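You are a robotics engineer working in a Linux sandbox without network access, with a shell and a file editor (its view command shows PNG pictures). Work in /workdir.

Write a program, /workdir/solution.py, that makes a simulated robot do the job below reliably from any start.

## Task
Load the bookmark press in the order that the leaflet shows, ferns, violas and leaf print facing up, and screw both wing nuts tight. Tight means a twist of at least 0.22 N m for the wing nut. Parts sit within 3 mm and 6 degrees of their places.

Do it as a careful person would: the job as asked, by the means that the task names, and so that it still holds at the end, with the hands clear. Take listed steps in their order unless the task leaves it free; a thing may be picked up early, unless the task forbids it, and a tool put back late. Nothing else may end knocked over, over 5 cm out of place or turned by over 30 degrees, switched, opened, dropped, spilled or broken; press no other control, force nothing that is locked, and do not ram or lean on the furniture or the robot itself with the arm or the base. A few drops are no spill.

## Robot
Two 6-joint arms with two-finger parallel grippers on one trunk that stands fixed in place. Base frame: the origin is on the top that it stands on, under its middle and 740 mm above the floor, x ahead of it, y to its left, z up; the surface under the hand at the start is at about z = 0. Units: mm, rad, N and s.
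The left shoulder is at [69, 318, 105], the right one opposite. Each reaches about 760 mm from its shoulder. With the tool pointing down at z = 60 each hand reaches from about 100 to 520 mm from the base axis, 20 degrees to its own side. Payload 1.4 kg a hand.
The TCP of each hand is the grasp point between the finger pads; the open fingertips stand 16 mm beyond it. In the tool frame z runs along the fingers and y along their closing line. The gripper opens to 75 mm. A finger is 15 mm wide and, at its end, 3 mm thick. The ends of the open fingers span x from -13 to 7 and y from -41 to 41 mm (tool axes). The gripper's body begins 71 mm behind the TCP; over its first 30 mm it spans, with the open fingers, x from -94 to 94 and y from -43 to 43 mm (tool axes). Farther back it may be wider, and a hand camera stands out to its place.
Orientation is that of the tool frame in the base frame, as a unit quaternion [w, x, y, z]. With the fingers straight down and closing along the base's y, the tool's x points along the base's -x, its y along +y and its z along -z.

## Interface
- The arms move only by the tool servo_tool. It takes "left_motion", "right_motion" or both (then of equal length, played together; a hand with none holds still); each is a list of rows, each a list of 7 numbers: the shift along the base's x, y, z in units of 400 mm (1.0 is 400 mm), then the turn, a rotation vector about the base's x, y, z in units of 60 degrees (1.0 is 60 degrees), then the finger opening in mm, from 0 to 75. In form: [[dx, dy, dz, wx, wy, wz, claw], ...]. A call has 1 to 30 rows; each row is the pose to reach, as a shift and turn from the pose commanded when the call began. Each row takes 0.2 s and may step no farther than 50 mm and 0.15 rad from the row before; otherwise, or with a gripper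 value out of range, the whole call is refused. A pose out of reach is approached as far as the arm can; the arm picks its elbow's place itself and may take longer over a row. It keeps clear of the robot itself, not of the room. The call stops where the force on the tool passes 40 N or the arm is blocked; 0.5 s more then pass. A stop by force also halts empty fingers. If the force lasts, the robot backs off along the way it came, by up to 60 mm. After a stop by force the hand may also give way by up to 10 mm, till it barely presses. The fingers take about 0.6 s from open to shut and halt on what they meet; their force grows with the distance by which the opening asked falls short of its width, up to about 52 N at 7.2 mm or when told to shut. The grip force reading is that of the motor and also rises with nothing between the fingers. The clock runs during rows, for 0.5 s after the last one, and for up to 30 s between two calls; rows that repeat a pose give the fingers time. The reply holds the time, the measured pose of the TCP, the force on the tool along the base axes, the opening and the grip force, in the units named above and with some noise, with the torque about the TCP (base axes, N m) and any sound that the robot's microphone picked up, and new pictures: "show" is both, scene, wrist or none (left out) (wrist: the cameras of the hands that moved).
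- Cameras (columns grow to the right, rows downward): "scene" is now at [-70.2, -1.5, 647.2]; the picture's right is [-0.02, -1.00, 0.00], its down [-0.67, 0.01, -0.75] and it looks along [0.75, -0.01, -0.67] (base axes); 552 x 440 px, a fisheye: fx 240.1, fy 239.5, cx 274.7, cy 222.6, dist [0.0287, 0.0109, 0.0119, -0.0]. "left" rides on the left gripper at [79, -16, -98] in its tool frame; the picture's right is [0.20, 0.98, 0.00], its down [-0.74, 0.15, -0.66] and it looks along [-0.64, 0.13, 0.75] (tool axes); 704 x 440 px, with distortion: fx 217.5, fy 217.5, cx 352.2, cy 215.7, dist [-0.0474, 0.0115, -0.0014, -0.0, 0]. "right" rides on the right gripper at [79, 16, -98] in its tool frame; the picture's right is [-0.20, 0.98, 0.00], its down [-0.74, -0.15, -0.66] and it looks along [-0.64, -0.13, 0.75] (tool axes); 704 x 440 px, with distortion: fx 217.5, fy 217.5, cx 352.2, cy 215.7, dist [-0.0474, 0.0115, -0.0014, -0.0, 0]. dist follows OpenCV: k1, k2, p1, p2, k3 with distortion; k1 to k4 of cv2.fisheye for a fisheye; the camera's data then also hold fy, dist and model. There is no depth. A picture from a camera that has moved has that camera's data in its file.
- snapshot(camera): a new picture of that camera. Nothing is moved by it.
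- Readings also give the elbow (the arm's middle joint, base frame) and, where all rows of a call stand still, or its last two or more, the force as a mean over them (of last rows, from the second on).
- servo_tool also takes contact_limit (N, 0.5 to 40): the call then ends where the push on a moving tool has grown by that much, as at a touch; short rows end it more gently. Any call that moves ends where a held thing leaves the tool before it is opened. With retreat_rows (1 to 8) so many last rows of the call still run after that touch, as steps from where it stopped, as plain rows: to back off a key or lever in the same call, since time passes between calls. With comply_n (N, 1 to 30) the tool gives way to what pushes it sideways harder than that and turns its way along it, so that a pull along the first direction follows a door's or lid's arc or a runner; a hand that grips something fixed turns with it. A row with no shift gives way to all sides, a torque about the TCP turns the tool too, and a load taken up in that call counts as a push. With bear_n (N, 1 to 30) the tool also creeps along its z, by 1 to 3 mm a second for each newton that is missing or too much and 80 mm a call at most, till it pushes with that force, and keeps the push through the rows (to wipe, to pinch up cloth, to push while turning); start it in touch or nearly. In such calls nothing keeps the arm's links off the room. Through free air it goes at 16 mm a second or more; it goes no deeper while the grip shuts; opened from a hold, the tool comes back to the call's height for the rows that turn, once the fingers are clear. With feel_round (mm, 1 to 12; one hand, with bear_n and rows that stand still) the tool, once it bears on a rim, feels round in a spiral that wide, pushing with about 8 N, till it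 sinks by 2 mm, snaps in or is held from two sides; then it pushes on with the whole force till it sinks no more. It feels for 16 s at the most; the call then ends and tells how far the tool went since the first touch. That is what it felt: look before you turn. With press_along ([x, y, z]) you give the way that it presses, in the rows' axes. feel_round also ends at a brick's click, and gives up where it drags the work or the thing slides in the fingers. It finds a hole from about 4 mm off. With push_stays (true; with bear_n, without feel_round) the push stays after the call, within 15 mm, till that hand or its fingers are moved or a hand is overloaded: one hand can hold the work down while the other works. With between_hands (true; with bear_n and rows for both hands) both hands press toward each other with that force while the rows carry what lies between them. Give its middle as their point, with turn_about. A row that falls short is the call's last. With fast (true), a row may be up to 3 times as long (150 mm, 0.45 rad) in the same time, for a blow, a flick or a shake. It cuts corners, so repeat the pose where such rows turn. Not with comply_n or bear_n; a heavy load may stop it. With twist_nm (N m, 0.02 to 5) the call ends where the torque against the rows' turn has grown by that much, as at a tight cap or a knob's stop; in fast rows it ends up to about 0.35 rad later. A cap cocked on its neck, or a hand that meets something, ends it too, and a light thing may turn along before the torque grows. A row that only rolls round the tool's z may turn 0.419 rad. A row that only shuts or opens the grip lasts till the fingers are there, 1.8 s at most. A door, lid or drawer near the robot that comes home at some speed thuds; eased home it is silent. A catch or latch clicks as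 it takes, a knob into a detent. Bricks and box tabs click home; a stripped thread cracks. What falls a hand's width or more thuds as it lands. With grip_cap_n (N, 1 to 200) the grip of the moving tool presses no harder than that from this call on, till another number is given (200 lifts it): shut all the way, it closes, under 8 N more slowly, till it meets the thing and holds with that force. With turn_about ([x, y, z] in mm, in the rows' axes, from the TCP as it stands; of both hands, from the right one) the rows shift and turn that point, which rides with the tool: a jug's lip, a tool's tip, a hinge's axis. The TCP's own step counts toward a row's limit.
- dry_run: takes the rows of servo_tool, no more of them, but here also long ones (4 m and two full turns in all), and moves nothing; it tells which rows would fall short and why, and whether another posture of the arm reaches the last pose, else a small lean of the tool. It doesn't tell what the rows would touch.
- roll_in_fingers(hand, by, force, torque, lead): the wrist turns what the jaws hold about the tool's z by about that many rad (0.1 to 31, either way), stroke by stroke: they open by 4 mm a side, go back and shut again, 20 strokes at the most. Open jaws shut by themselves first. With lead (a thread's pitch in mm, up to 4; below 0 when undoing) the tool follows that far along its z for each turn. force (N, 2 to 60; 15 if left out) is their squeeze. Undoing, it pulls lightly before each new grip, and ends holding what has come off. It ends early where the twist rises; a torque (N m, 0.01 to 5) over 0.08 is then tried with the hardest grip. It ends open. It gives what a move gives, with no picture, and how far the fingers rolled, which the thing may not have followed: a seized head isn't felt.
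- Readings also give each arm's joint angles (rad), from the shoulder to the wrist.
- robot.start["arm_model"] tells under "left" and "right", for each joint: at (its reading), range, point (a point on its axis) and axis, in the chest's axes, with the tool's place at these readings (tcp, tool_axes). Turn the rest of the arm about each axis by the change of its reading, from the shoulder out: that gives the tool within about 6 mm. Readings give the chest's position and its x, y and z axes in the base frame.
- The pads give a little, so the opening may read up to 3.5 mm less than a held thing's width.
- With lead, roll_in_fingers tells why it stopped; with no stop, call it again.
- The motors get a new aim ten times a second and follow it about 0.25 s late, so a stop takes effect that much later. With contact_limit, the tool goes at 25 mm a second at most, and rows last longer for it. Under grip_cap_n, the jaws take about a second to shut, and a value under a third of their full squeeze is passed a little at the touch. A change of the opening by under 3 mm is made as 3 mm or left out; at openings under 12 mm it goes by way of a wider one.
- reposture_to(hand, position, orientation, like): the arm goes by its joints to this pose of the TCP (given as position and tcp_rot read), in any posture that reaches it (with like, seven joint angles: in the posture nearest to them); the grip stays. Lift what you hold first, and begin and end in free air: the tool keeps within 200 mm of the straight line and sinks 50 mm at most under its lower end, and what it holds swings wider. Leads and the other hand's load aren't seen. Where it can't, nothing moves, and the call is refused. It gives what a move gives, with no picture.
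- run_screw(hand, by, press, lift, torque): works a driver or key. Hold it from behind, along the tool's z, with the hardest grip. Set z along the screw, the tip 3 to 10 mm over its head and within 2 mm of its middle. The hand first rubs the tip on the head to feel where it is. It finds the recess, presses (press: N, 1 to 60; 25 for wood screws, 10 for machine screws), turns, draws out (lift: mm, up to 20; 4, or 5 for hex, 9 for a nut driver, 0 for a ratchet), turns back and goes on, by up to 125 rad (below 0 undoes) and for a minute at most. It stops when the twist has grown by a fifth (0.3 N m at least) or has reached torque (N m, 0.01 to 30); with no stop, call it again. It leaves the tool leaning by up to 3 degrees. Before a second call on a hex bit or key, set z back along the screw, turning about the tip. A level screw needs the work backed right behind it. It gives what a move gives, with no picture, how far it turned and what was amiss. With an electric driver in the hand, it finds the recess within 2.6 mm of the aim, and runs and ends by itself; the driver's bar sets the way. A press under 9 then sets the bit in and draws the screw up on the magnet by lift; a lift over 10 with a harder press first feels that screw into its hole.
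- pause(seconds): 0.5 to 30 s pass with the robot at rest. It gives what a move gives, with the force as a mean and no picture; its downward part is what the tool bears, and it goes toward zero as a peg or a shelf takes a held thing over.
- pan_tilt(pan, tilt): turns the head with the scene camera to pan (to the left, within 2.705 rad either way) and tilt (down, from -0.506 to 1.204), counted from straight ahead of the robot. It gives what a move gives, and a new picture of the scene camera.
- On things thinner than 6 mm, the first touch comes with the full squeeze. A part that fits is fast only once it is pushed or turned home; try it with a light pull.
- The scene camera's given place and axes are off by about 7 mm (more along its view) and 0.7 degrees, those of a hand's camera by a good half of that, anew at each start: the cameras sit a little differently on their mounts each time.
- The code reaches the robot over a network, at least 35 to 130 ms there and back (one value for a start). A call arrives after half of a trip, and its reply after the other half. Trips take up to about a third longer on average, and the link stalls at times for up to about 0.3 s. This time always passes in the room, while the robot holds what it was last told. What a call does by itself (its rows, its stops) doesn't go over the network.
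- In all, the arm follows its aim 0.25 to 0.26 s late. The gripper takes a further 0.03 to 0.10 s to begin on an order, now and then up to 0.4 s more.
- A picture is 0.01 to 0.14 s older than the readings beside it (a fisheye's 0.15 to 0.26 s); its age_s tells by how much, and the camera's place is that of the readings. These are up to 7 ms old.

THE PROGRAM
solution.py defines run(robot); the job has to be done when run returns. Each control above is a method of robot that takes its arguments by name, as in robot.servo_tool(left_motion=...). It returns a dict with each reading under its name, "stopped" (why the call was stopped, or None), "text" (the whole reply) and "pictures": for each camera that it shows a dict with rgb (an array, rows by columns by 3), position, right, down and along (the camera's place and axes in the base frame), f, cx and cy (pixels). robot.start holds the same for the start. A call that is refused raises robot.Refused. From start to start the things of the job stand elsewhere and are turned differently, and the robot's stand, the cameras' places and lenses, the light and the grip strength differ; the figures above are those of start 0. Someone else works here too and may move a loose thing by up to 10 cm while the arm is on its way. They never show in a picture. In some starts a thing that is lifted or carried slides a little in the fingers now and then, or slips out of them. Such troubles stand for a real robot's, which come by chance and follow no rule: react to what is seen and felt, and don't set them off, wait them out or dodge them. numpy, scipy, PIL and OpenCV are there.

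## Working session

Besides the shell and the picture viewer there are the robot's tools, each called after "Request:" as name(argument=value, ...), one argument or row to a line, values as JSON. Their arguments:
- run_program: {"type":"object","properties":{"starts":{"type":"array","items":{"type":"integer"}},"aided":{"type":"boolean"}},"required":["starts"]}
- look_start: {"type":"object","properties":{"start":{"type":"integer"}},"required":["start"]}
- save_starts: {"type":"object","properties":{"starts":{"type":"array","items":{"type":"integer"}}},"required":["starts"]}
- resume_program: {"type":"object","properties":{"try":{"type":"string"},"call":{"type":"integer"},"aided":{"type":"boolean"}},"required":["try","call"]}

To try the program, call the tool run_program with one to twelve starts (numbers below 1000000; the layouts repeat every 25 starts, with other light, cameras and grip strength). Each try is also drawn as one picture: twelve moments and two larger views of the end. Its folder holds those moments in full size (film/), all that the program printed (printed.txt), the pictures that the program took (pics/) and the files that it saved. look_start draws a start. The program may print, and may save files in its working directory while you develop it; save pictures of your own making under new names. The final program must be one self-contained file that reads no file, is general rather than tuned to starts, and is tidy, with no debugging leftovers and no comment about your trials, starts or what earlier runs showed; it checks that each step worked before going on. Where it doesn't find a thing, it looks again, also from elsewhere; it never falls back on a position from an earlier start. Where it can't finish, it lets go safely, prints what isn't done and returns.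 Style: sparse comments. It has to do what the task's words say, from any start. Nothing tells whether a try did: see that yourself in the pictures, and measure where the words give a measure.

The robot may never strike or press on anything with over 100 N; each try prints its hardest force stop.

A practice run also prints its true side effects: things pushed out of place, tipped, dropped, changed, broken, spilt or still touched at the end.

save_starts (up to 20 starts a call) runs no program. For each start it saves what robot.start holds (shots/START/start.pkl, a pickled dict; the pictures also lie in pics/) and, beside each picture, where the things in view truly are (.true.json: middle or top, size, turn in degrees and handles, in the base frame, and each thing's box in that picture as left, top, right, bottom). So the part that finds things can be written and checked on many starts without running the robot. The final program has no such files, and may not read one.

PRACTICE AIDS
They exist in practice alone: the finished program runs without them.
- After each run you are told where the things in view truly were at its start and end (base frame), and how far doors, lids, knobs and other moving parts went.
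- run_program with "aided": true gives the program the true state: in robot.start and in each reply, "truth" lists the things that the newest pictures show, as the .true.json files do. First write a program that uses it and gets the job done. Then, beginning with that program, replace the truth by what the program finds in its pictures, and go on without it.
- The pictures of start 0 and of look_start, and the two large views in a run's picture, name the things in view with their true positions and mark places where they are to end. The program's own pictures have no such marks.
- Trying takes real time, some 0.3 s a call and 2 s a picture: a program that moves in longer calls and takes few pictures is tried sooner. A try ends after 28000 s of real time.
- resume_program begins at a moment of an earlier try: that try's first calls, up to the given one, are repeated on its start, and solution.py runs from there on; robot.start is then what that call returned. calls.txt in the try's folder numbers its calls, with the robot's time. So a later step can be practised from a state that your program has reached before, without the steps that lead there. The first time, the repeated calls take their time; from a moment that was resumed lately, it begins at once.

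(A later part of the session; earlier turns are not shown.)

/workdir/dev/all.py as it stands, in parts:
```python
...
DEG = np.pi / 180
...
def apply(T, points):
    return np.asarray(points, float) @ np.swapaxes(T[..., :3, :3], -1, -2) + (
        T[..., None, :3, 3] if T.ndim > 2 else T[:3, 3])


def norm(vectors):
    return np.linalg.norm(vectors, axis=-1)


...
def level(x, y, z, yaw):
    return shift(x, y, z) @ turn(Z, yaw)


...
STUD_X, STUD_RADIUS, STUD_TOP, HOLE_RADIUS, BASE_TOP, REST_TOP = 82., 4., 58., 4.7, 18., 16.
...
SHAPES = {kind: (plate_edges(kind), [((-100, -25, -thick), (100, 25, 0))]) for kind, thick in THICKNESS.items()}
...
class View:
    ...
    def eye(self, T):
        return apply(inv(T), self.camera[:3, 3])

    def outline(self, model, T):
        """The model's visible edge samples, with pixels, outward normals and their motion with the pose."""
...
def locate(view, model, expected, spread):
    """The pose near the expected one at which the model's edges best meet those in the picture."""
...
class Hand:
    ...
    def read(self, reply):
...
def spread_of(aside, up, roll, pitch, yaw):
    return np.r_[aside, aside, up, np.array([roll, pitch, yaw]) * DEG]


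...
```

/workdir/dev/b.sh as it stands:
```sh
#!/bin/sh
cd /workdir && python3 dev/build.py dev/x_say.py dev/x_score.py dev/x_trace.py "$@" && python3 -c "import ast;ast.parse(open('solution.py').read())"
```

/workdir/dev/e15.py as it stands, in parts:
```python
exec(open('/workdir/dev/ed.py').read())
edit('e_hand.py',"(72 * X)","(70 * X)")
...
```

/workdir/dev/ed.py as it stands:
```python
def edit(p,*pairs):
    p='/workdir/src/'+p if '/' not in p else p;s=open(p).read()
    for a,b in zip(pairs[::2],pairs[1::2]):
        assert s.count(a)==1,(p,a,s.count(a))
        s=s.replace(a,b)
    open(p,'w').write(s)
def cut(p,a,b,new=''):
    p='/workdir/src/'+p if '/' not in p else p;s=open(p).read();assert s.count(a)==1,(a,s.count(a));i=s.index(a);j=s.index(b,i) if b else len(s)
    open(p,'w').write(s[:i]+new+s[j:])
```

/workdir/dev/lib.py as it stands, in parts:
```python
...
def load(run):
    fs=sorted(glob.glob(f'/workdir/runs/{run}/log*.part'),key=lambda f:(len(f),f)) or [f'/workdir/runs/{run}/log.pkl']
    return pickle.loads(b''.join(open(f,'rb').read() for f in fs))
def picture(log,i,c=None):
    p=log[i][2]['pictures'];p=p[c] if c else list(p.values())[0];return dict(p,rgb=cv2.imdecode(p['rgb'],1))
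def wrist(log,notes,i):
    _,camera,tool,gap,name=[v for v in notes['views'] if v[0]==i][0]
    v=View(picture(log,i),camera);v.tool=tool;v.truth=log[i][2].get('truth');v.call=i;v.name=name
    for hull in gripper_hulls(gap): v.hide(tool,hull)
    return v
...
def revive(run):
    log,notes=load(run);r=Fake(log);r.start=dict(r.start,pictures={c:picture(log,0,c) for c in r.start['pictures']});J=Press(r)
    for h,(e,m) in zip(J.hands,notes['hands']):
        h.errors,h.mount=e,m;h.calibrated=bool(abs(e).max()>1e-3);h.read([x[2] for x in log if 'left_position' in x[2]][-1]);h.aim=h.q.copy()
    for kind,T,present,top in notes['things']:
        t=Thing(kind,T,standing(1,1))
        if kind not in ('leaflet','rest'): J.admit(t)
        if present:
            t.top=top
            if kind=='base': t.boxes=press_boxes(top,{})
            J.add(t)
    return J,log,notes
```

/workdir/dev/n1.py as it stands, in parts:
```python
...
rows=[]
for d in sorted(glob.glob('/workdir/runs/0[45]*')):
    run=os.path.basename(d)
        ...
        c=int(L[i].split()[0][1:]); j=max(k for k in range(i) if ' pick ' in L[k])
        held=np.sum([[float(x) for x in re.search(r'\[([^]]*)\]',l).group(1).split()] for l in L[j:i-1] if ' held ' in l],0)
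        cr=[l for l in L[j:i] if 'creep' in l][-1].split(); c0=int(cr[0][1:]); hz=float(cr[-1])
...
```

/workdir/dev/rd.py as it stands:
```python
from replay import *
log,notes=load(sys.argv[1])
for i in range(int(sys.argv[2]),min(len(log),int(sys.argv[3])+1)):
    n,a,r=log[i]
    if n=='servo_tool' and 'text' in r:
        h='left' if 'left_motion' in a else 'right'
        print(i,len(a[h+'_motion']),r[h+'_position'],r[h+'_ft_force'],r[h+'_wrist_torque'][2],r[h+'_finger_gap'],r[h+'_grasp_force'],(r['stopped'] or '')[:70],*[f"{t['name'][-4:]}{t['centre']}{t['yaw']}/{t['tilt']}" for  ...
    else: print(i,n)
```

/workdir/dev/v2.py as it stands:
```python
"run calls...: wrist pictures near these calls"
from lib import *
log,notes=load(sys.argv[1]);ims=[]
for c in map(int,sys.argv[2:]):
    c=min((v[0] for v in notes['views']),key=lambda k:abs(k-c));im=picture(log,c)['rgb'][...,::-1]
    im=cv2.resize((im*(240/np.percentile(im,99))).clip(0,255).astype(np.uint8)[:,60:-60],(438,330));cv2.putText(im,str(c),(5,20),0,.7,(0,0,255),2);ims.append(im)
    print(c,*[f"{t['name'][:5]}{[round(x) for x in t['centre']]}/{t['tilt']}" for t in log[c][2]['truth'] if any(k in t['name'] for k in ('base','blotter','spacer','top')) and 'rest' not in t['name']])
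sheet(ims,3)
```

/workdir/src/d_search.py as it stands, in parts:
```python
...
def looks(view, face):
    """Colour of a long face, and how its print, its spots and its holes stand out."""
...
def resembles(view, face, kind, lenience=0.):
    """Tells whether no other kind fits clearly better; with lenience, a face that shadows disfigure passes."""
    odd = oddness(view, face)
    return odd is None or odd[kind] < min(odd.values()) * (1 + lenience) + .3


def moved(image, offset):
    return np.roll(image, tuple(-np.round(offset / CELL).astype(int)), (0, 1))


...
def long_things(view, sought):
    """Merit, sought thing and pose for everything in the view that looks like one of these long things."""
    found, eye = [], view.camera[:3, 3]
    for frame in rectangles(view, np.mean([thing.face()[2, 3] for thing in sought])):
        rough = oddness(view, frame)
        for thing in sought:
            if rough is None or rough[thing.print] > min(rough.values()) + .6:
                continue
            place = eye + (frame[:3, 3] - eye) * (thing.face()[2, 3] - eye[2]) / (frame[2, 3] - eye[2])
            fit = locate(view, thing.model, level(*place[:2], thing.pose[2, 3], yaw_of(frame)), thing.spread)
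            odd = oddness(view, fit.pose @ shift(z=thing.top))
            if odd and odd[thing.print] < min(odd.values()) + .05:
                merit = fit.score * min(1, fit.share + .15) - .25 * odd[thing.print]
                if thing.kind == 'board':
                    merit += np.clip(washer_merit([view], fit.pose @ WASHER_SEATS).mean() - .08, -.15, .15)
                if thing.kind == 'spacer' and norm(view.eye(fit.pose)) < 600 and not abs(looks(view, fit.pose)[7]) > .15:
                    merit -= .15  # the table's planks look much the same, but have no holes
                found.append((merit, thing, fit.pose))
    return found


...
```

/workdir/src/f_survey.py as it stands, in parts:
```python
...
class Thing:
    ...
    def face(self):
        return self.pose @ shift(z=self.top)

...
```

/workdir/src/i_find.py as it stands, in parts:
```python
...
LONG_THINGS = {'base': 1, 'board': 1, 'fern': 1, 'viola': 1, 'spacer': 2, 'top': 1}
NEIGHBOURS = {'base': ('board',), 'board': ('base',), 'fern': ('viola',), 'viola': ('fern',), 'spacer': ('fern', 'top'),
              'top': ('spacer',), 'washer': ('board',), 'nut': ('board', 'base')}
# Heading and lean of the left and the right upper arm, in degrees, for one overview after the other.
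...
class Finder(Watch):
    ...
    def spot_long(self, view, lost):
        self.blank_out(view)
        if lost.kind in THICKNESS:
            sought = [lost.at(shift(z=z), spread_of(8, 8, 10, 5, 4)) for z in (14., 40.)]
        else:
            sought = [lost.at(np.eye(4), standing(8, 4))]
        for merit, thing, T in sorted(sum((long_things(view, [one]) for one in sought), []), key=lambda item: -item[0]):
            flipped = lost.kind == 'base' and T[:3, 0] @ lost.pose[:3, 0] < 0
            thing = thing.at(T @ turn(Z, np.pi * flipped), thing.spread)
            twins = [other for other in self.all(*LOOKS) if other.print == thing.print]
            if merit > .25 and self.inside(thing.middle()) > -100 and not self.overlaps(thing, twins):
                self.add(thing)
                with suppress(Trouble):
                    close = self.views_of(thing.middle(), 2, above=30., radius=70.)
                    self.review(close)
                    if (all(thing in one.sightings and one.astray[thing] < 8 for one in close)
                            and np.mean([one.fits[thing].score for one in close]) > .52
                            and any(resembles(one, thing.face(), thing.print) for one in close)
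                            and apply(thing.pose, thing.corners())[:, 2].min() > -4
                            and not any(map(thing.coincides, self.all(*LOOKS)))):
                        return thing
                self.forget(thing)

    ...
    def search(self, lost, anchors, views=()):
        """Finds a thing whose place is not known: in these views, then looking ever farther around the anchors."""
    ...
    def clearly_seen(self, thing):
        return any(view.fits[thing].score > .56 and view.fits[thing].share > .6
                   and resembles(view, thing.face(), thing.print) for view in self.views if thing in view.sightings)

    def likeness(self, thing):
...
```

Request:
run_program(
  starts=[223,220,203,201,211],
  aided=true,
)

```text
start 223: the program ran to its end; ended at 1483 s after 961 calls; force stops 0; side effects: none; picture: runs/052_start223/film.png
truly, at the start (base frame, mm): bookmark press base middle [297.0, 297.0, 29.0], turned 142.0 degrees; fern blotter middle [548.0, 479.0, 18.0], turned -50.0 degrees; corrugated spacer middle [197.0, 183.0, 18.0], turned -31.0 degrees; viola blotter middle [487.0, 427.0, 18.0], turned -50.0 degrees; corrugated spacer middle [610.0, 530.0, 18.0], turned -50.0 degrees; press top board middle [156.0, 115.0, 22.0], turned -31.0 degrees; wide washer middle [457.0, 240.0, 19.0], turned -136.0 degrees; wide washer middle [425.0, 210.0, 19.0], turned -136.0 degrees; wing nut middle [373.0, 387.0, 9.0], turned -101.0 degrees; wing nut middle [491.0, 186.0, 9.0], turned 62.0 degrees; yard pilea middle [235.0, -440.0, 98.0], turned 153.0 degrees; leaflet middle [581.0, -10.0, 133.0], turned -124.0 degrees; press board rest middle [177.0, 149.0, 8.0], turned -121.0 degrees; blotter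 rest middle [548.0, 479.0, 8.0], turned -140.0 degrees; wing nut board middle [441.0, 225.0, 10.0], turned -136.0 degrees
truly, at the end (base frame, mm): bookmark press base middle [311.0, 302.0, 29.0], turned 143.0 degrees; fern blotter middle [311.0, 302.0, 20.0], turned 143.0 degrees; corrugated spacer middle [312.0, 302.0, 24.0], turned -37.0 degrees; viola blotter middle [311.0, 302.0, 28.0], turned -37.0 degrees; corrugated spacer middle [312.0, 302.0, 32.0], turned 143.0 degrees; press top board middle [312.0, 302.0, 40.0], turned -38.0 degrees; wide washer middle [377.0, 253.0, 47.0], turned 31.0 degrees; wide washer middle [246.0, 352.0, 47.0], turned -112.0 degrees; wing nut middle [246.0, 352.0, 58.0], turned -11.0 degrees; wing nut middle [376.0, 252.0, 58.0], turned 145.0 degrees; wing nut board middle [441.0, 225.0, 10.0], turned -136.0 degrees; press board rest middle [177.0, 149.0, 8.0], turned -121.0 degrees; yard pilea middle [235.0, -440.0, 98.0], turned 153.0 degrees; leaflet middle [581.0, -10.0, 133.0], turned -124.0 degrees; blotter rest middle [548.0, 479.0, 8.0], turned -140.0 degrees
#39 search spacer
#166 drag spacer True
#232 TROUBLE the left arm was stopped: stopped in row 5 (left hand): the held thing left the tool; the commanded pose is now the measured one run/_logged_run/glide/pick_up/fetch
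#233 search top
#356 TROUBLE the left arm was stopped: stopped in row 7 (left hand): the held thing left the tool; the commanded pose is now the measured one run/_logged_run/glide/nudge/thread_on
#359 search washer
#416 search nut
#648 stroke True 18 gap 2.50 F 29.00 15 19 20 30 26 30 26 34 30 34 34 36 42
#663 drag nut True
#663 search nut
#695 search nut
#958 stroke True 18 gap 2.50 F 30.50 20 25 27 29 32 42 37
The press is loaded and both wing nuts are tight.
cpu 141 MB 722

start 220: the program ran to its end; ended at 1628 s after 961 calls; force stops 0; side effects: none; picture: runs/052_start220/film.png
truly, at the start (base frame, mm): bookmark press base middle [345.0, 225.0, 29.0], turned -143.0 degrees; fern blotter middle [532.0, 395.0, 18.0], turned -27.0 degrees; corrugated spacer middle [251.0, 69.0, 18.0], turned -57.0 degrees; viola blotter middle [495.0, 324.0, 18.0], turned -27.0 degrees; corrugated spacer middle [569.0, 466.0, 18.0], turned -27.0 degrees; press top board middle [166.0, 80.0, 22.0], turned -62.0 degrees; wide washer middle [411.0, 166.0, 19.0], turned -136.0 degrees; wide washer middle [379.0, 135.0, 19.0], turned -136.0 degrees; wing nut middle [400.0, 56.0, 9.0], turned 159.0 degrees; wing nut middle [231.0, 239.0, 9.0], turned -103.0 degrees; wing nut board middle [395.0, 151.0, 10.0], turned -136.0 degrees; blotter rest middle [532.0, 395.0, 8.0], turned -117.0 degrees; press board rest middle [218.0, 47.0, 8.0], turned -147.0 degrees; yard pilea middle [199.0, -475.0, 98.0], turned 153.0 degrees; leaflet middle [640.0, 36.0, 133.0], turned -134.0 degrees
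truly, at the end (base frame, mm): bookmark press base middle [351.0, 237.0, 29.0], turned -144.0 degrees; fern blotter middle [351.0, 238.0, 20.0], turned 36.0 degrees; corrugated spacer middle [350.0, 238.0, 24.0], turned 36.0 degrees; viola blotter middle [350.0, 237.0, 28.0], turned 36.0 degrees; corrugated spacer middle [350.0, 237.0, 32.0], turned 36.0 degrees; press top board middle [350.0, 238.0, 40.0], turned 36.0 degrees; wide washer middle [284.0, 190.0, 47.0], turned -149.0 degrees; wide washer middle [418.0, 285.0, 47.0], turned -137.0 degrees; wing nut middle [284.0, 190.0, 58.0], turned -52.0 degrees; wing nut middle [417.0, 285.0, 58.0], turned -27.0 degrees; press board rest middle [218.0, 47.0, 8.0], turned -147.0 degrees; wing nut board middle [395.0, 151.0, 10.0], turned -136.0 degrees; yard pilea middle [199.0, -475.0, 98.0], turned 153.0 degrees; blotter rest middle [532.0, 395.0, 8.0], turned -117.0 degrees; leaflet middle [640.0, 36.0, 133.0], turned -134.0 degrees
#147 drag spacer False
#147 TROUBLE the spacer cannot be taken fetch/thread_on/lay/attempt/run
#147 search spacer
#236 TROUBLE a spacer cannot be found search/gather/lay/attempt/run
#236 search spacer
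#303 TROUBLE the left arm was stopped: stopped in row 6 (left hand): the held thing left the tool; the commanded pose is now the measured one run/_logged_run/glide/pick_up/fetch
#304 search spacer
#432 search nut
#670 stroke True 18 gap 2.30 F 30.40 8 25 24 26 28 31 33 36 38
#671 drag nut False
#671 TROUBLE the nut cannot be taken fetch/thread_on/start_nut/screw/attempt
#671 search nut
#679 drag nut False
#679 TROUBLE the nut cannot be taken fetch/thread_on/start_nut/screw/attempt
#679 search nut
#688 drag nut False
#688 TROUBLE the nut cannot be taken fetch/thread_on/start_nut/screw/attempt
#688 search nut
#719 search nut
#958 stroke True 18 gap 2.30 F 29.00 12 21 23 20 26 30 33 30 38 40
The press is loaded and both wing nuts are tight.
cpu 224 MB 791

start 203: the program ran to its end; ended at 1190 s after 742 calls; force stops 0; side effects: none; picture: runs/052_start203/film.png
truly, at the start (base frame, mm): bookmark press base middle [253.0, 282.0, 29.0], turned 176.0 degrees; fern blotter middle [435.0, 434.0, 18.0], turned -38.0 degrees; corrugated spacer middle [248.0, 83.0, 18.0], turned -56.0 degrees; viola blotter middle [386.0, 371.0, 18.0], turned -38.0 degrees; corrugated spacer middle [484.0, 497.0, 18.0], turned -38.0 degrees; press top board middle [209.0, 32.0, 22.0], turned -51.0 degrees; wide washer middle [450.0, 159.0, 19.0], turned -113.0 degrees; wide washer middle [433.0, 119.0, 19.0], turned -113.0 degrees; wing nut middle [514.0, 201.0, 9.0], turned 50.0 degrees; wing nut middle [123.0, -17.0, 9.0], turned 31.0 degrees; blotter rest middle [435.0, 434.0, 8.0], turned -128.0 degrees; wing nut board middle [442.0, 139.0, 10.0], turned -113.0 degrees; press board rest middle [215.0, 60.0, 8.0], turned -146.0 degrees; leaflet middle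 [616.0, 7.0, 133.0], turned -137.0 degrees; yard pilea middle [199.0, -475.0, 98.0], turned 153.0 degrees
truly, at the end (base frame, mm): bookmark press base middle [254.0, 281.0, 29.0], turned 176.0 degrees; fern blotter middle [253.0, 281.0, 20.0], turned -4.0 degrees; corrugated spacer middle [254.0, 281.0, 24.0], turned -4.0 degrees; viola blotter middle [253.0, 281.0, 28.0], turned -4.0 degrees; corrugated spacer middle [253.0, 281.0, 32.0], turned -4.0 degrees; press top board middle [253.0, 281.0, 40.0], turned -4.0 degrees; wide washer middle [335.0, 276.0, 47.0], turned -79.0 degrees; wide washer middle [171.0, 287.0, 47.0], turned -64.0 degrees; wing nut middle [335.0, 276.0, 58.0], turned -32.0 degrees; wing nut middle [172.0, 286.0, 58.0], turned -27.0 degrees; blotter rest middle [435.0, 434.0, 8.0], turned -128.0 degrees; press board rest middle [215.0, 60.0, 8.0], turned -146.0 degrees; wing nut board middle [442.0, 139.0, 10.0], turned -113.0 degrees; yard pilea middle [199.0, -475.0, 98.0], turned 153.0 degrees; leaflet middle [616.0, 7.0, 133.0], turned -137.0 degrees
#74 moved press [-65.9 26.5 -0.1 -0.2 -0.1 -5.8]
#263 search nut
#479 stroke True 18 gap 2.50 F 30.50 15 27 25 38 31 39 47
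#504 search nut
#718 stroke True 18 gap 2.50 F 30.80 18 28 24 23 30 30 43
#740 moved press [-1.0 1.2 0.3 0.0 0.2 0.1]
The press is loaded and both wing nuts are tight.
cpu 91 MB 629

start 201: the program ran to its end; ended at 1308 s after 779 calls; force stops 0; side effects: none; picture: runs/052_start201/film.png
truly, at the start (base frame, mm): bookmark press base middle [277.0, 88.0, 29.0], turned -87.0 degrees; fern blotter middle [329.0, 334.0, 18.0], turned 7.0 degrees; corrugated spacer middle [353.0, -92.0, 18.0], turned -18.0 degrees; viola blotter middle [340.0, 255.0, 18.0], turned 7.0 degrees; corrugated spacer middle [319.0, 413.0, 18.0], turned 7.0 degrees; press top board middle [394.0, -236.0, 9.0], turned -134.0 degrees; wide washer middle [380.0, 101.0, 19.0], turned -89.0 degrees; wide washer middle [381.0, 57.0, 19.0], turned -89.0 degrees; wing nut middle [205.0, 136.0, 9.0], turned -60.0 degrees; wing nut middle [199.0, -1.0, 9.0], turned -70.0 degrees; blotter rest middle [329.0, 334.0, 8.0], turned -83.0 degrees; press board rest middle [341.0, -130.0, 8.0], turned -108.0 degrees; wing nut board middle [381.0, 79.0, 10.0], turned -89.0 degrees; leaflet middle [624.0, 72.0, 133.0], turned -94.0 degrees; yard pilea middle [677.0, -495.0, 98.0], turned -162.0 degrees
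truly, at the end (base frame, mm): bookmark press base middle [283.0, 91.0, 29.0], turned -89.0 degrees; fern blotter middle [283.0, 91.0, 20.0], turned -89.0 degrees; corrugated spacer middle [283.0, 91.0, 32.0], turned -89.0 degrees; viola blotter middle [283.0, 91.0, 28.0], turned -89.0 degrees; corrugated spacer middle [283.0, 91.0, 24.0], turned -89.0 degrees; press top board middle [282.0, 91.0, 40.0], turned -89.0 degrees; wide washer middle [281.0, 173.0, 47.0], turned -81.0 degrees; wide washer middle [285.0, 9.0, 47.0], turned -97.0 degrees; wing nut middle [284.0, 9.0, 58.0], turned -98.0 degrees; wing nut middle [281.0, 173.0, 58.0], turned -73.0 degrees; wing nut board middle [381.0, 79.0, 10.0], turned -89.0 degrees; press board rest middle [341.0, -130.0, 8.0], turned -108.0 degrees; blotter rest middle [329.0, 334.0, 8.0], turned -83.0 degrees; leaflet middle [624.0, 72.0, 133.0], turned -94.0 degrees; yard pilea middle [677.0, -495.0, 98.0], turned -162.0 degrees
#265 search nut
#280 search nut
#311 search nut
#530 stroke True 18 gap 2.60 F 30.00 12 14 20 27 25 27 27 27 36 32 30 38 37
#555 search nut
#776 stroke True 18 gap 2.30 F 30.60 15 25 17 25 27 34 29 37 31 40 37
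The press is loaded and both wing nuts are tight.
cpu 111 MB 645

start 211: the program ran to its end; ended at 1354 s after 885 calls; force stops 0; side effects: none; picture: runs/052_start211/film.png
truly, at the start (base frame, mm): bookmark press base middle [352.0, 225.0, 29.0], turned -133.0 degrees; fern blotter middle [561.0, 378.0, 18.0], turned -36.0 degrees; corrugated spacer middle [213.0, 74.0, 18.0], turned -41.0 degrees; viola blotter middle [513.0, 314.0, 18.0], turned -36.0 degrees; corrugated spacer middle [608.0, 443.0, 18.0], turned -36.0 degrees; press top board middle [161.0, 13.0, 22.0], turned -41.0 degrees; wing nut middle [356.0, 340.0, 9.0], turned -110.0 degrees; wing nut middle [443.0, 117.0, 9.0], turned -2.0 degrees; yard pilea middle [199.0, -475.0, 98.0], turned 153.0 degrees; press board rest middle [187.0, 43.0, 8.0], turned -131.0 degrees; leaflet middle [640.0, 82.0, 133.0], turned -140.0 degrees; wing nut board middle [408.0, 176.0, 10.0], turned -134.0 degrees
truly, at the end (base frame, mm): bookmark press base middle [357.0, 227.0, 29.0], turned -132.0 degrees; fern blotter middle [357.0, 226.0, 20.0], turned 48.0 degrees; corrugated spacer middle [357.0, 226.0, 24.0], turned 48.0 degrees; viola blotter middle [357.0, 226.0, 28.0], turned 48.0 degrees; corrugated spacer middle [357.0, 226.0, 32.0], turned 48.0 degrees; press top board middle [357.0, 226.0, 40.0], turned 48.0 degrees; wide washer middle [302.0, 165.0, 47.0], turned 159.0 degrees; wide washer middle [412.0, 288.0, 47.0], turned -126.0 degrees; wing nut middle [412.0, 288.0, 58.0], turned 156.0 degrees; wing nut middle [302.0, 166.0, 58.0], turned 129.0 degrees; wing nut board middle [408.0, 176.0, 10.0], turned -134.0 degrees; press board rest middle [187.0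, 43.0, 8.0], turned -131.0 degrees; yard pilea middle [199.0, -475.0, 98.0], turned 153.0 degrees; leaflet middle [640.0, 82.0, 133.0], turned -140.0 degrees; blotter rest middle [561.0, 378.0, 8.0], turned -126.0 degrees
#43 search spacer
#285 search nut
#553 stroke True 18 gap 2.20 F 31.30 16 17 22 22 23 26 34 28 40 31 42
#560 search nut
#591 search nut
#882 stroke True 18 gap 2.20 F 30.90 19 18 33 29 31 35 33 37 41
The press is loaded and both wing nuts are tight.
cpu 114 MB 646
```

```bash
cd /workdir && awk -F'[# ]' '$2>=30 && $2<=310' runs/052_start220/trace.txt | grep -vE "held|creep|picked" | cut -c1-170; awk -F'[# ]' '$2>=670 && $2<=730' runs/052_start220/trace.txt | cut -c1-170;  awk -F'[# ]' '$2>=338 && $2<=385' runs/052_start223/trace.txt | cut -c1-170; cd dev; python3 rd.py 052_start223 351 358 washer; python3 v2.py 052_start220 147 149 151 153 238 240
```

```text
#44 tour left True [-0.1 0.6 0.3 0.2 -0.1 -1.5] [2.3 1.6 -0.7]
#44   see board True 0.65/1.00/0.6  
#44   see spacer True 0.72/0.90/0.5  
#44   see top True 0.81/1.00/0.7  
#44   see viola True 0.88/1.00/0.8  
#44   see fern True 0.91/0.94/1.0  
#44   see base True 0.67/1.00/2.3  
#44   see spacer True 0.43/0.87/0.9  
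#44 search nut
#51 found nut [400.2 55.0 8.7]
#51 search nut
#59 found nut [233.3 240.3 8.9]
#59 stock 14  bo1 sp1 to2 vi2 fe2 ba1 sp244 nu1 nu3 wa2 wa1
#59 nut [-0.1 57.3 0.2] [399.1 51.6 8.7] 5
#59 nut [4.4 57.1 1.1] [236.9 239.5 8.9] 3
#59 pick fern 49.60 left 4.67 [533.2 396.0 18.5] 6.07 -> [345.9 225.8 61.9] 6.08
#61   see fern True 0.89/1.00/1.3  
#71   see base True 0.62/0.46/1.1  
#77 threaded [-0.2 0.1 55.3 -0.0 1.7 179.9]
#82   see fern True 0.71/1.00/1.0  
#82 dropped [2.2 -0.2 22.1 0.7 -0.0 -179.9]
#82 pick spacer 49.60 left 3.02 [251.4 70.0 17.7] 0.64 -> [344.4 224.6 62.0] 0.00
#85   see spacer True 0.81/1.00/0.4  
#96   see base True 0.69/0.61/1.6  
#102 threaded [0.3 -0.6 56.1 0.2 -0.5 -179.9]
#107   see spacer True 0.57/1.00/1.3  
#107 dropped [0.8 -0.3 25.0 0.2 0.6 -180.0]
#107 pick viola 49.60 left 3.73 [495.6 325.2 17.9] 0.52 -> [345.7 225.6 62.0] 0.00
#110   see viola True 0.89/1.00/0.9  
#120   see base True 0.58/0.62/2.3  
#135   see base True 0.72/0.35/1.4  
#142 threaded [-0.1 -0.3 55.2 -0.2 -0.3 179.9]
#147   see viola True 0.77/1.00/1.7  
#147 dropped [-0.2 -0.2 29.5 -0.1 0.0 -179.9]
#147 drag spacer False
#147 TROUBLE the spacer cannot be taken fetch/thread_on/lay/attempt/run
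#147 search spacer
#186 TROUBLE the right arm has no clear way route/drive/make_way/travel/view_of
#186 TROUBLE the right arm has no clear way route/drive/make_way/travel/view_of
#232 TROUBLE no arm can look there view_of/views_of/spot_long/spot/search
#236 TROUBLE a spacer cannot be found search/gather/lay/attempt/run
#236 search spacer
#254 tour right True [-0.7 0.2 0.2 0.5 -1.8 0.2] [2.3 -0.1 -0.6]
#256 TROUBLE no arm can look there view_of/views_of/spot_long/spot/search
#294 found spacer [569.6 466.6 17.6]
#294 pick spacer 49.60 left 6.34 [569.6 466.6 17.6] 18.00 -> [345.7 225.5 62.2] 17.97
#296   see spacer True 0.76/1.00/1.1  
#304 search spacer
#310 found spacer [568.9 467.7 17.9]
#310 pick spacer 49.60 left 6.34 [568.9 467.7 17.9] 18.00 -> [345.7 225.5 62.2] 17.97
#670 stroke True 18 gap 2.30 F 30.40 8 25 24 26 28 31 33 36 38
#671 drag nut False
#671 TROUBLE the nut cannot be taken fetch/thread_on/start_nut/screw/attempt
#671 search nut
#679 found nut [399.7 54.8 8.2]
#679 drag nut False
#679 TROUBLE the nut cannot be taken fetch/thread_on/start_nut/screw/attempt
#679 search nut
#688 found nut [399.4 55.2 8.0]
#688 drag nut False
#688 TROUBLE the nut cannot be taken fetch/thread_on/start_nut/screw/attempt
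#688 search nut
#696 found nut [399.9 54.9 8.6]
#696 pick nut 38.60 left 6.38 [399.9 54.9 8.6] 30.64 -> [318.8 345.4 3.6] 36.37
#699   see nut True 0.51/1.00/1.1  0.71
#704   creep 0.11 1.45
#707   held 0.66 [1.4 -0.2 0.6 -0.5 -0.8 -0.3] 38.90 [0.2 0.7 -0.3]
#707 picked True 38.90
#711   held 0.65 [-0.1 0.1 0.3 0.3 -0.2 0.0] 38.90 [1.4 1.2 -1.2]
#715   creep 0.35 0.86
#719 search nut
#726 found nut [314.6 350.0 8.9]
#726 set down nut [-1.0 0.5 57.3] [-4.4 4.6 -3.5]
#726 pick nut 38.60 left 2.59 [314.6 350.0 8.9] 1.09 -> [283.9 183.0 58.2] 0.22
#728   see nut True 0.61/1.00/1.1  0.73
#338   held 0.55 [-0.8 0.0 0.5 3.2 -1.1 0.0] 22.00 [1.0 0.1 3.2]
#341   held 0.84 [0.1 -0.4 -0.1 1.5 -2.1 0.0] 22.00 [3.6 0.7 0.1]
#341   see base True 0.54/1.00/2.2  
#345   creep 0.32 3.61
#347   held 0.57 [0.1 0.5 2.2 8.5 -6.0 0.1] 21.60 [0.3 0.2 2.5]
#351   held 0.56 [-0.5 0.2 0.2 1.1 -1.0 0.0] 21.60 [-0.6 0.5 -0.1]
#351   see base True 0.68/0.78/2.5  
#355   creep 0.25 2.29
#356 TROUBLE the left arm was stopped: stopped in row 7 (left hand): the held thing left the tool; the commanded pose is now the measured one run/_logged_run/glide/nudge/
#359 search washer
#367 found washer [377.5 273.3 47.0]
#367 pick washer 22.80 left 5.56 [377.5 273.3 47.0] 0.00 -> [371.2 254.9 60.1] 0.11
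#369   see washer True 0.81/1.00/0.1  0.80
#374   creep 1.54 1.10
#377   held 0.71 [-0.9 -1.6 0.3 0.9 2.0 -0.1] 21.60 [-0.8 -0.1 -0.3]
#377 picked True 21.60
#379   held 0.71 [-0.3 -0.2 -0.2 1.5 0.2 -0.0] 21.60 [0.4 -0.3 0.9]
#379   see base True 0.70/0.60/1.3  
351 snapshot
352 12 [361.7, 247.8, 74.1] [1.0, 0.5, 0.5] 0.03 21.6 9.1  sher[364.0, 247.0, 65.0]-44.0/5
353 1 [362.1, 247.8, 73.0] [-0.9, -1.0, 0.6] 0.02 21.6 8.3  sher[364.0, 247.0, 64.0]-44.0/5
354 1 [362.6, 248.6, 71.7] [-0.6, -1.0, 0.4] -0.01 21.6 8.9  sher[365.0, 248.0, 63.0]-44.0/5
355 1 [362.8, 248.8, 68.9] [-0.2, -0.1, -0.5] 0.01 21.6 8.9  sher[365.0, 248.0, 61.0]-44.0/5
356 7 [363.8, 248.0, 62.7] [-1.1, 0.6, 0.8] 0.04 9.7 6.7 stopped in row 7 (left hand): the held thing left the tool; the comman sher[363.0, 253.0, 57.0]-25.0/83
357 2 [363.4, 247.1, 63.2] [-0.3, 0.3, 2.8] 0.01 9.0 31.1  sher[362.0, 252.0, 57.0]-26.0/82
358 2 [363.7, 247.8, 63.6] [-0.9, -0.2, 1.9] -0.02 24.8 0.0  sher[365.0, 257.0, 57.0]-18.0/102
147 bookm[345, 225, 29]/0 fern [346, 225, 20]/0 corru[345, 224, 24]/0 viola[346, 224, 28]/0 corru[569, 466, 18]/0 press[166, 80, 22]/9
149 bookm[345, 225, 29]/0 fern [346, 225, 20]/0 corru[345, 224, 24]/0 viola[346, 224, 28]/0 corru[569, 466, 18]/0 press[166, 80, 22]/9
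151 bookm[345, 225, 29]/0 fern [346, 225, 20]/0 corru[345, 224, 24]/0 viola[346, 224, 28]/0 corru[569, 466, 18]/0 press[166, 80, 22]/9
153 bookm[345, 225, 29]/0 fern [346, 225, 20]/0 corru[345, 224, 24]/0 viola[346, 224, 28]/0 corru[569, 466, 18]/0 press[166, 80, 22]/9
236 bookm[345, 225, 29]/0 corru[345, 224, 24]/0 viola[346, 224, 28]/0 corru[569, 466, 18]/0 press[166, 80, 22]/9
240 bookm[345, 225, 29]/0 fern [346, 225, 20]/0 corru[345, 224, 24]/0 viola[346, 224, 28]/0 corru[569, 466, 18]/0 press[166, 80, 22]/9
```

View /workdir/a.png

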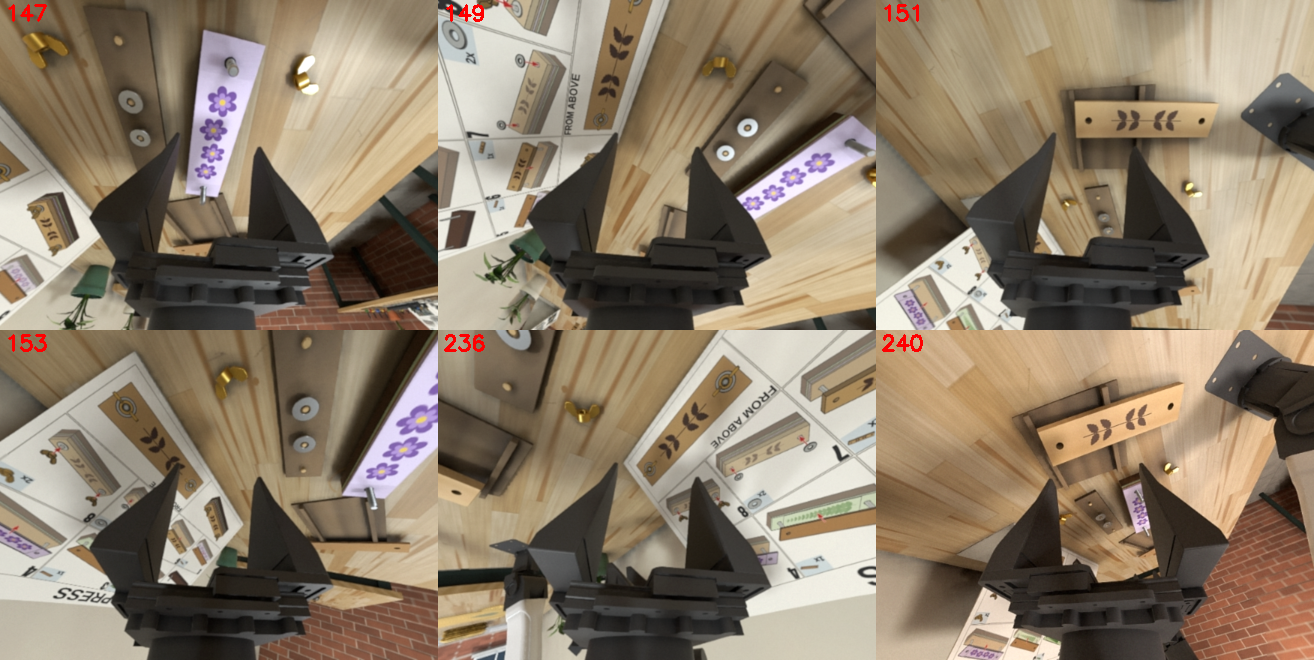

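```bash
cd /workdir/dev && cat > t.py <<'E'
from lib import *
import os
for d in sorted(glob.glob('/workdir/runs/0[45][1-5]*')):
    run=os.path.basename(d);log,notes=load(run)
    if 'stock' not in notes: continue
    end=[int(l.split()[0][1:]) for l in open(d+'/trace.txt') if ' stock ' in l][0]
    V=[wrist(log,notes,v[0]) for v in notes['views'] if v[0]<=end]
    tr=[t['centre'] for n,a,r in log[:end] for t in r.get('truth') or [] if 'spacer' in t['name']]
    s=run[4:]
    for k,T,sp in notes['stock']:
        if k!='spacer': continue
        s+=' | PHANTOM' if cdist([T[:3,3]],tr).min()>30 else ' |'
        for v in V:
            if v.outline(SHAPES[k][0],T)[4]<.6 or norm(v.eye(T))>450: continue
            f=locate(v,SHAPES[k][0],T,spread_of(2,1,.5,.3,.7))
            if f.score>.56 and resembles(v,T,k): s+=f' {looks(v,f.pose)[7]:.1f}'
    print(s)
E
python3 t.py; cat > w1.py <<'E'
from lib import *
import re,os
rows=[];D=[]
for d in sorted(glob.glob('/workdir/runs/0[45][1-9]*')):
    run=os.path.basename(d)
    if run<sys.argv[1] or not os.path.exists(d+'/trace.txt') or not glob.glob(d+'/log*'): continue
    L=open(d+'/trace.txt').read().split('\n');log,notes=load(run)
    for i,l in enumerate(L):
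        if 'creep' not in l or 'see base' not in L[i-1]: continue
        j=max(k for k in range(i) if ' pick ' in L[k])
        if 'pick washer' not in L[j]: continue
        c0=int(l.split()[0][1:]);hz=float(l.split()[-1])
        held=np.sum([[float(x) for x in re.search(r'\[([^]]*)\]',l).group(1).split()] for l in L[j:i] if ' held ' in l],0)
        c,camera,tool,gap,name=[v for v in notes['views'] if v[0]<=c0][-1];p=np.array(log[c0][2][name+'_position'])
        def get(name,c,near=None):
            for k in range(c,0,-1):
                t=[t for t in log[k][2].get('truth') or [] if t['name']==name and (near is None or norm(np.subtract(t['centre'],near))<35)]
                if t: return t[0]
        b=get('bookmark press base',c0); n0=get('wide washer',c0,p)
        B=level(*b['centre'][:2],0,b['yaw']*DEG); s=min((apply(B,k*STUD_X*X) for k in(1,-1)),key=lambda q:norm((q-p)[:2]))
        off=(np.array(n0['centre'])-s)*[1,1,0]@tool[:3,:3]
        r=[*off[:2],n0['centre'][2]-1-58-hz,norm(held[:2]),held[2],n0['tilt']]
        ok='threaded' in L[i+2]
        D.append(dict(run=run,c=c,camera=camera,tool=tool,gap=gap,t=get('wide washer',c,tool[:3,3]),pic=list(log[c][2]['pictures'].values())[0]))
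        rows.append(r)
        if not ok or norm(off[:2])>2: print(run[:3],run[9:],c0,name[0],np.round(r,1),'' if ok else 'FAIL')
rows=np.array(rows);print(len(rows),rows.mean(0),rows.std(0)); print(np.corrcoef(rows.T).round(2));pickle.dump(D,open('heldw.pkl','wb'))
E
python3 w1.py 0
```

```text
start105 | -1.4 -1.4 -0.8 -1.4 -0.7 -0.4 | -0.7 -0.4 -0.5 -1.1
start108 | -0.8 -0.9 -0.8 -1.3 | -1.6 -1.4 -1.6 -1.7 -1.8
start109 | -1.1 -0.8 -0.8 -0.8 -0.8 | -1.0 -1.0 -1.3 -1.3
start111 | -1.4 -1.2 -1.3 -0.7 -0.6 | -0.6 -0.6 -1.0 -0.8
start112 | -0.2 -1.8 -1.1 -0.9 | -0.7 -0.8 -1.3 -0.9 -1.4 -1.0
start113 | -0.8 -1.2 -1.2 -1.4 -0.7 -0.5 | -0.6 -0.7 -0.9 -0.7 -0.7
start114 | PHANTOM -1.2 | -0.9 -1.1 -0.7
start115 | -1.3 -0.8 -1.1 -0.9 -0.7 -0.8 | -0.7 -1.3 -0.9 -1.2 -1.1
043 105 253 l [-0.6 -1.5  1.7  1.7 -0.6  2. ] FAIL
043 113 236 l [ 1.2 -0.1 -0.2  0.9  0.3  2. ] FAIL
043 114 274 r [ 2.3  0.3 -0.2  0.5  0.1  2. ] 
044 117 244 l [-1.5  1.4  0.1  1.3  0.4  1. ] 
044 119 210 l [ 1.3 -1.8  1.5  0.7  0.4  2. ] 
044 122 238 r [2.  0.5 0.7 0.5 0.3 1. ] FAIL
045 104 253 r [-0.8 -3.  -1.   1.   0.1  1. ] FAIL
045 104 263 r [ 3.4  1.4  0.8  1.1 -0.7  3. ] FAIL
045 121 271 l [ 1.1  0.2  1.   1.3 -1.   1. ] FAIL
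045 121 281 l [ 1.1 -0.4  1.2  1.3 -0.5  1. ] FAIL
045 121 290 l [ 1.7 -1.4  1.2  1.7 -0.6  1. ] 
045 122 250 r [ 3.   0.2  0.7  1.2 -0.3  3. ] 
045 122 276 l [1.3 0.  0.9 0.3 0.1 0. ] FAIL
045 122 287 l [-2.1 -0.5  0.3  1.   0.6  4. ] 
051 216 261 l [-1.2  0.4 -0.1  1.3 -0.8  0. ] FAIL
051 220 222 l [ 0.4 -0.7  0.2  0.3 -0.3  2. ] FAIL
051 223 532 l [-0.5 -0.6  0.1  0.9 -0.5  2. ] FAIL
052 211 227 l [-1.2 -0.7  0.6  0.4  0.1  1. ] FAIL
052 223 336 l [-1.6  1.8 -2.8  1.5 -1.1  0. ] FAIL
052 223 345 l [-1.7  2.3 -0.6  0.7 -0.7  3. ] FAIL
052 223 355 l [-2.1  1.2 -0.3  1.   1.7  5. ] FAIL
74 [ 0.29  0.1   0.41  0.89 -0.1   4.24] [ 1.16  0.91  0.82  0.47  0.54 20.26]
[[ 1.   -0.08  0.41 -0.13 -0.08  0.08]
 [-0.08  1.   -0.09 -0.   -0.07  0.08]
 [ 0.41 -0.09  1.   -0.2  -0.2  -0.07]
 [-0.13 -0.   -0.2   1.   -0.1   0.33]
 [-0.08 -0.07 -0.2  -0.1   1.    0.07]
 [ 0.08  0.08 -0.07  0.33  0.07  1.  ]]Traceback (most recent call last):
  File "/workdir/dev/t.py", line 4, in <module>
    run=os.path.basename(d);log,notes=load(run)
                                      ~~~~^^^^^
  File "/workdir/dev/lib.py", line 8, in load
    return pickle.loads(b''.join(open(f,'rb').read() for f in fs))
                        ~~~~~~~~^^^^^^^^^^^^^^^^^^^^^^^^^^^^^^^^^
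  File "/workdir/dev/lib.py", line 8, in <genexpr>
    return pickle.loads(b''.join(open(f,'rb').read() for f in fs))
                                 ~~~~^^^^^^^^
FileNotFoundError: [Errno 2] No such file or directory: '/workdir/runs/044_start104/log.pkl'
```

```bash
cd /workdir/dev && sed -i "s|run=os.path.basename(d);log,notes=load(run)|run=os.path.basename(d)\n    if run<'044' or not glob.glob(d+'/log*'): continue\n    log,notes=load(run)|" t.py && python3 t.py; grep -h " stock " ../runs/0*/trace.txt | grep -E "[a-z][a-z][0-9]{2}"; grep -E "spacer|stock" ../runs/043_start114/trace.txt | head -12
```

```text
start107 | -1.7 -0.7 -0.6 -1.1 -1.3 -1.2 -1.0 -1.5 -1.4 -0.9 -0.7 | -0.7 -0.7 -0.5 -0.7 -1.5 -1.8
start114 | -0.7 -0.8 | -0.9 -0.8 -1.9 -1.4
start117 | -1.1 -1.5 -1.7 -0.5 | -0.8 -0.8 -0.3 -1.1 -1.3 -1.6 -0.5 -0.6
start119 | -2.0 -1.5 -1.5 -1.1 | -1.0 -0.9 -1.8
start121 | -0.8 -0.6 -1.0 -1.1 -1.5 -1.5 -0.8 -0.6 -0.6 -0.4 | -0.5 -0.8 -1.5 -2.3
start122 | -0.6 -1.0 -1.3 -1.3 -1.8 -1.0 -0.8 -1.3 -1.4 -0.2 | -1.5 -0.5 -0.9 -1.1 -1.0
start123 | -0.9 -1.4 -1.0 -0.7 | -0.5 -0.9 -1.3 -1.8 -1.2 -0.7
start124 | -0.8 -1.5 -0.5 | -0.5 -0.6 -0.7 -1.3
start104 | -1.3 -1.5 -1.0 -1.9 -0.9 -1.0 | -0.8 -0.8 -1.2
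start117 | -1.3 -1.3 -1.8 -1.0 -0.4 -1.0 -1.7 -1.5 -1.8 -1.1 -1.3 -0.9 | -1.4 -1.1 -1.0 -1.3 -0.1 -0.7 -1.5
start120 | -1.9 -0.8 -1.0 -0.8 -0.9 | -0.8 -0.9 -0.7 -1.5 -1.2 -0.6
start121 | -0.8 -1.8 -1.2 -1.2 -0.7 -0.4 -0.5 | -1.0 -0.8 -1.6 -0.8 -0.8 -0.6
start122 | -0.6 -1.1 -1.3 -1.8 -1.8 -0.8 -0.5 -1.0 -1.3 -1.1 -0.6 | -1.5 -0.5 -1.0 -1.0 -0.6 -0.4
start216 | -1.3 -1.4 -0.8 -1.2 -1.2 -0.9 -0.7 -1.8 | -0.7 -0.6 -1.6 -1.8 -1.0 -1.1 -0.7
start218 | -2.2 -0.8 -1.2 -1.1 -0.7 -0.6 -0.9 -0.8 -0.7 -0.7 -0.9 -1.1 -0.8 -0.8 -0.7 -0.5 -0.5 -0.6 -0.8 | -0.6 -0.6 -0.5 -1.3 -0.9 -0.7 -0.6
start220 | -0.8 -1.1 -1.8 -1.7 -1.1 | -0.5 -0.5 -0.8 -0.6 -1.0 -1.1 -0.5
start223 | -1.4 -0.8 -0.7 -1.2 -1.5 -1.3 -1.3 -1.2 | -0.8 -0.9 -1.1 -0.6 -1.7 -1.8 -0.9 -0.8
start224 | -0.3 -1.4 -1.1 -0.9 -0.7 -2.6 -0.9 -1.3 -1.4 -1.1 -1.1 -0.6 -1.3 -0.6 -0.4 -0.9 -0.3 -0.7 -0.5 -0.6 | -0.9 -0.8 -0.8 -0.9 -0.9 -0.6 -0.8 -2.3 -1.0
start201 | -1.0 -0.8 -0.7 -1.1 -0.4 | -0.9 -0.1 -1.8 -1.0 -2.0 -0.6 -0.8
start203 | -0.7 -1.4 -1.0 -0.8 -0.9 | -0.8 -0.6 -0.9
start211 | -1.8 -1.4 -1.8 -0.7 -1.6 | -0.7 -2.5 -1.2 -1.7 -1.4 -1.7 -0.8 -0.7 -0.5
start220 | -0.9 -0.3 -1.1 -2.2 -0.6 -0.8 | PHANTOM 0.0
start223 | -1.5 -0.7 -0.7 -1.1 -2.1 -0.5 -0.3 -0.3 -0.5 -1.4 | -0.8 -1.1 -1.1 -0.7 -0.6 -1.1 -0.7 -1.3 -0.8 -0.7 -1.0
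#54 stock 14  to10 sp11 bo11 fe11 vi11 ba11 sp11 nu12 nu12 wa11 wa11
#68 stock 19  to4 sp4 bo7 ba6 vi11 fe11 sp12 nu8 nu7 wa7 wa7
#44 stock 15  fe6 vi6 sp76 bo7 ba6 sp8 to9 nu8 nu7 wa7 wa7
#39 stock 14  vi14 bo12 fe13 sp11 ba12 sp14 to10 nu11 nu11 wa13 wa13
#48 stock 14  fe7 vi7 bo10 sp10 ba9 sp7 to11 nu10 nu7 wa9 wa9
#42 stock 14  fe10 vi11 sp10 bo11 ba11 sp11 to11 nu10 nu10 wa11 wa11
#63 stock 18  to8 vi9 sp8 bo9 fe10 ba8 sp10 nu11 nu9 wa10 wa10
#55 stock 18  to8 bo9 vi7 sp7 ba6 fe9 sp10 nu10 nu6 wa9 wa9
#53 stock 14  fe6 vi7 bo8 sp9 ba8 sp6 to10 nu8 nu7 wa7 wa8
#59 stock 23  vi9 fe9 ba6 bo6 sp5 to5 sp10 nu7 nu8 wa6 wa7
#37 stock 14  bo11 vi13 fe13 ba11 sp10 sp14 to9 nu11 nu10 wa11 wa11
#44 stock 14  to17 bo19 sp18 ba18 vi18 fe18 sp19 nu20 nu19 wa18 wa18
#45 stock 14  fe19 vi18 bo17 sp19 ba18 sp16 to16 nu19 nu18 wa17 wa17
#55 stock 14  sp8 to10 bo11 ba9 fe12 vi11 sp303 nu12 nu12 wa10 wa11
#59 stock 18  to10 bo10 ba10 sp10 vi9 fe9 sp9 nu10 nu10 wa10 wa10
#131 stock 44  to13 sp11 bo12 vi14 fe14 ba13 sp15 nu11 nu13 wa12 wa13
#44 stock 14  vi10 fe10 sp12 bo10 ba11 sp10 to13 nu12 nu12 wa11 wa11
#59 stock 14  bo1 sp1 to2 vi2 fe2 ba1 sp244 nu1 nu3 wa2 wa1
#82 stock 28  to11 bo12 ba11 sp11 vi11 fe11 sp11 nu11 nu12 wa11 wa12
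#32   see spacer False 0.00/1.00/-1.0  
#32   see spacer True 0.84/1.00/0.8  
#44 stock 15  fe6 vi6 sp76 bo7 ba6 sp8 to9 nu8 nu7 wa7 wa7
#89 pick spacer 49.60 right 4.15 [257.3 -545.5 18.2] 0.19 -> [257.9 -278.2 62.2] 0.09
#92   see spacer True 0.84/0.99/0.9  
#114   see spacer True 0.62/1.00/0.7  
#147 pick spacer 49.60 right 3.97 [240.9 -12.2 18.5] 0.09 -> [258.8 -278.1 62.7] 0.11
#149   see spacer False 0.00/0.99/-1.0  
#151   see spacer False 0.00/0.98/-1.0  
#151 search spacer
#155 found spacer [189.3 47.8 18.6]
#156 pick spacer 49.60 right 4.14 [189.3 47.8 18.6] 0.30 -> [258.8 -278.1 62.7] 0.11
```

```bash
cd /workdir && python3 - <<'E'
exec(open('dev/ed.py').read())
edit('d_search.py','''def moved(image''','''def lacks_holes(view, face, kind):
    """The table's planks look much like a spacer, but for the holes."""
    return kind == 'spacer' and not abs(looks(view, face)[7]) > .2


def unmistakable(view, thing):
    return resembles(view, thing.face(), thing.print) and not lacks_holes(view, thing.face(), thing.kind)


def moved(image''','''                if thing.kind == 'spacer' and norm(view.eye(fit.pose)) < 600 and not abs(looks(view, fit.pose)[7]) > .15:
                    merit -= .15  # the table's planks look much the same, but have no holes
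''','''                if norm(view.eye(fit.pose)) < 600 and lacks_holes(view, fit.pose, thing.kind):
                    merit -= .15
''')
edit('i_find.py','''        return any(view.fits[thing].score > .56 and view.fits[thing].share > .6
                   and resembles(view, thing.face(), thing.print) for view in self.views if thing in view.sightings)
''','''        return any(view.fits[thing].score > .56 and view.fits[thing].share > .6 and unmistakable(view, thing)
                   for view in self.views if thing in view.sightings)
''','any(resembles(one, thing.face(), thing.print) for one in close)','any(unmistakable(one, thing) for one in close)',
'''NEIGHBOURS = {'base': ('board',), 'board': ('base',), 'fern': ('viola',), 'viola': ('fern',), 'spacer': ('fern', 'top'),
              'top': ('spacer',), 'washer': ('board',), 'nut': ('board', 'base')}''','''NEIGHBOURS = {'base': ('board',), 'board': ('base',), 'fern': ('viola', 'rest'), 'viola': ('fern', 'rest'),
              'spacer': ('fern', 'top', 'rest'), 'top': ('spacer', 'rest'), 'washer': ('board',),
              'nut': ('board', 'base')}''')
E
dev/b.sh; cd dev; sed -i "s|'/workdir/runs/0\[45\]\*'|'/workdir/runs/'+sys.argv[1]+'*'|" n1.py; python3 n1.py 052 | head -12
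```

```text
052 201 340 l [ 0.3  0.1  0.3  0.3  1.1 65.  65.   3.2] 
052 201 587 l [-0.4 -0.2 -1.1  1.6  0.8 65.  65.   0.7] 
052 203 295 l [ 0.6 -0.5 -0.7  1.1  1.3 65.  65.   3.4] 
052 203 533 l [-0.1 -0.8 -0.4  0.3  0.2 65.  65.   1.1] 
052 211 325 l [-2.1 -0.6 -0.4  0.   0.5 65.  65.   2.1] 
052 211 622 l [-0.2 -0.1  0.5  1.   0.9 65.  65.   1.3] 
052 220 460 l [-0.2  0.6  0.2  0.1 -0.1 65.  65.   3. ] 
052 220 747 l [-0.6 -0.   1.6  0.7 -0.5 65.  65.   4.4] 
052 223 443 l [ 0.8 -1.4 -1.1  1.7  0.9 65.  65.   1.9] 
052 223 724 l [ 1.5 -0.1 -0.9  1.1 -1.3 65.  65.   4. ] 
[-0.04 -0.3  -0.2   0.79  0.38 65.   65.    2.51] [0.92 0.53 0.81 0.58 0.77 0.   0.   1.21]
[[ 1.   -0.09 -0.34  0.53 -0.17   nan   nan  0.28]
numpy/lib/_function_base_impl.py:3065: RuntimeWarning: invalid value encountered in divide
  c /= stddev[:, None]
numpy/lib/_function_base_impl.py:3066: RuntimeWarning: invalid value encountered in divide
  c /= stddev[None, :]
```

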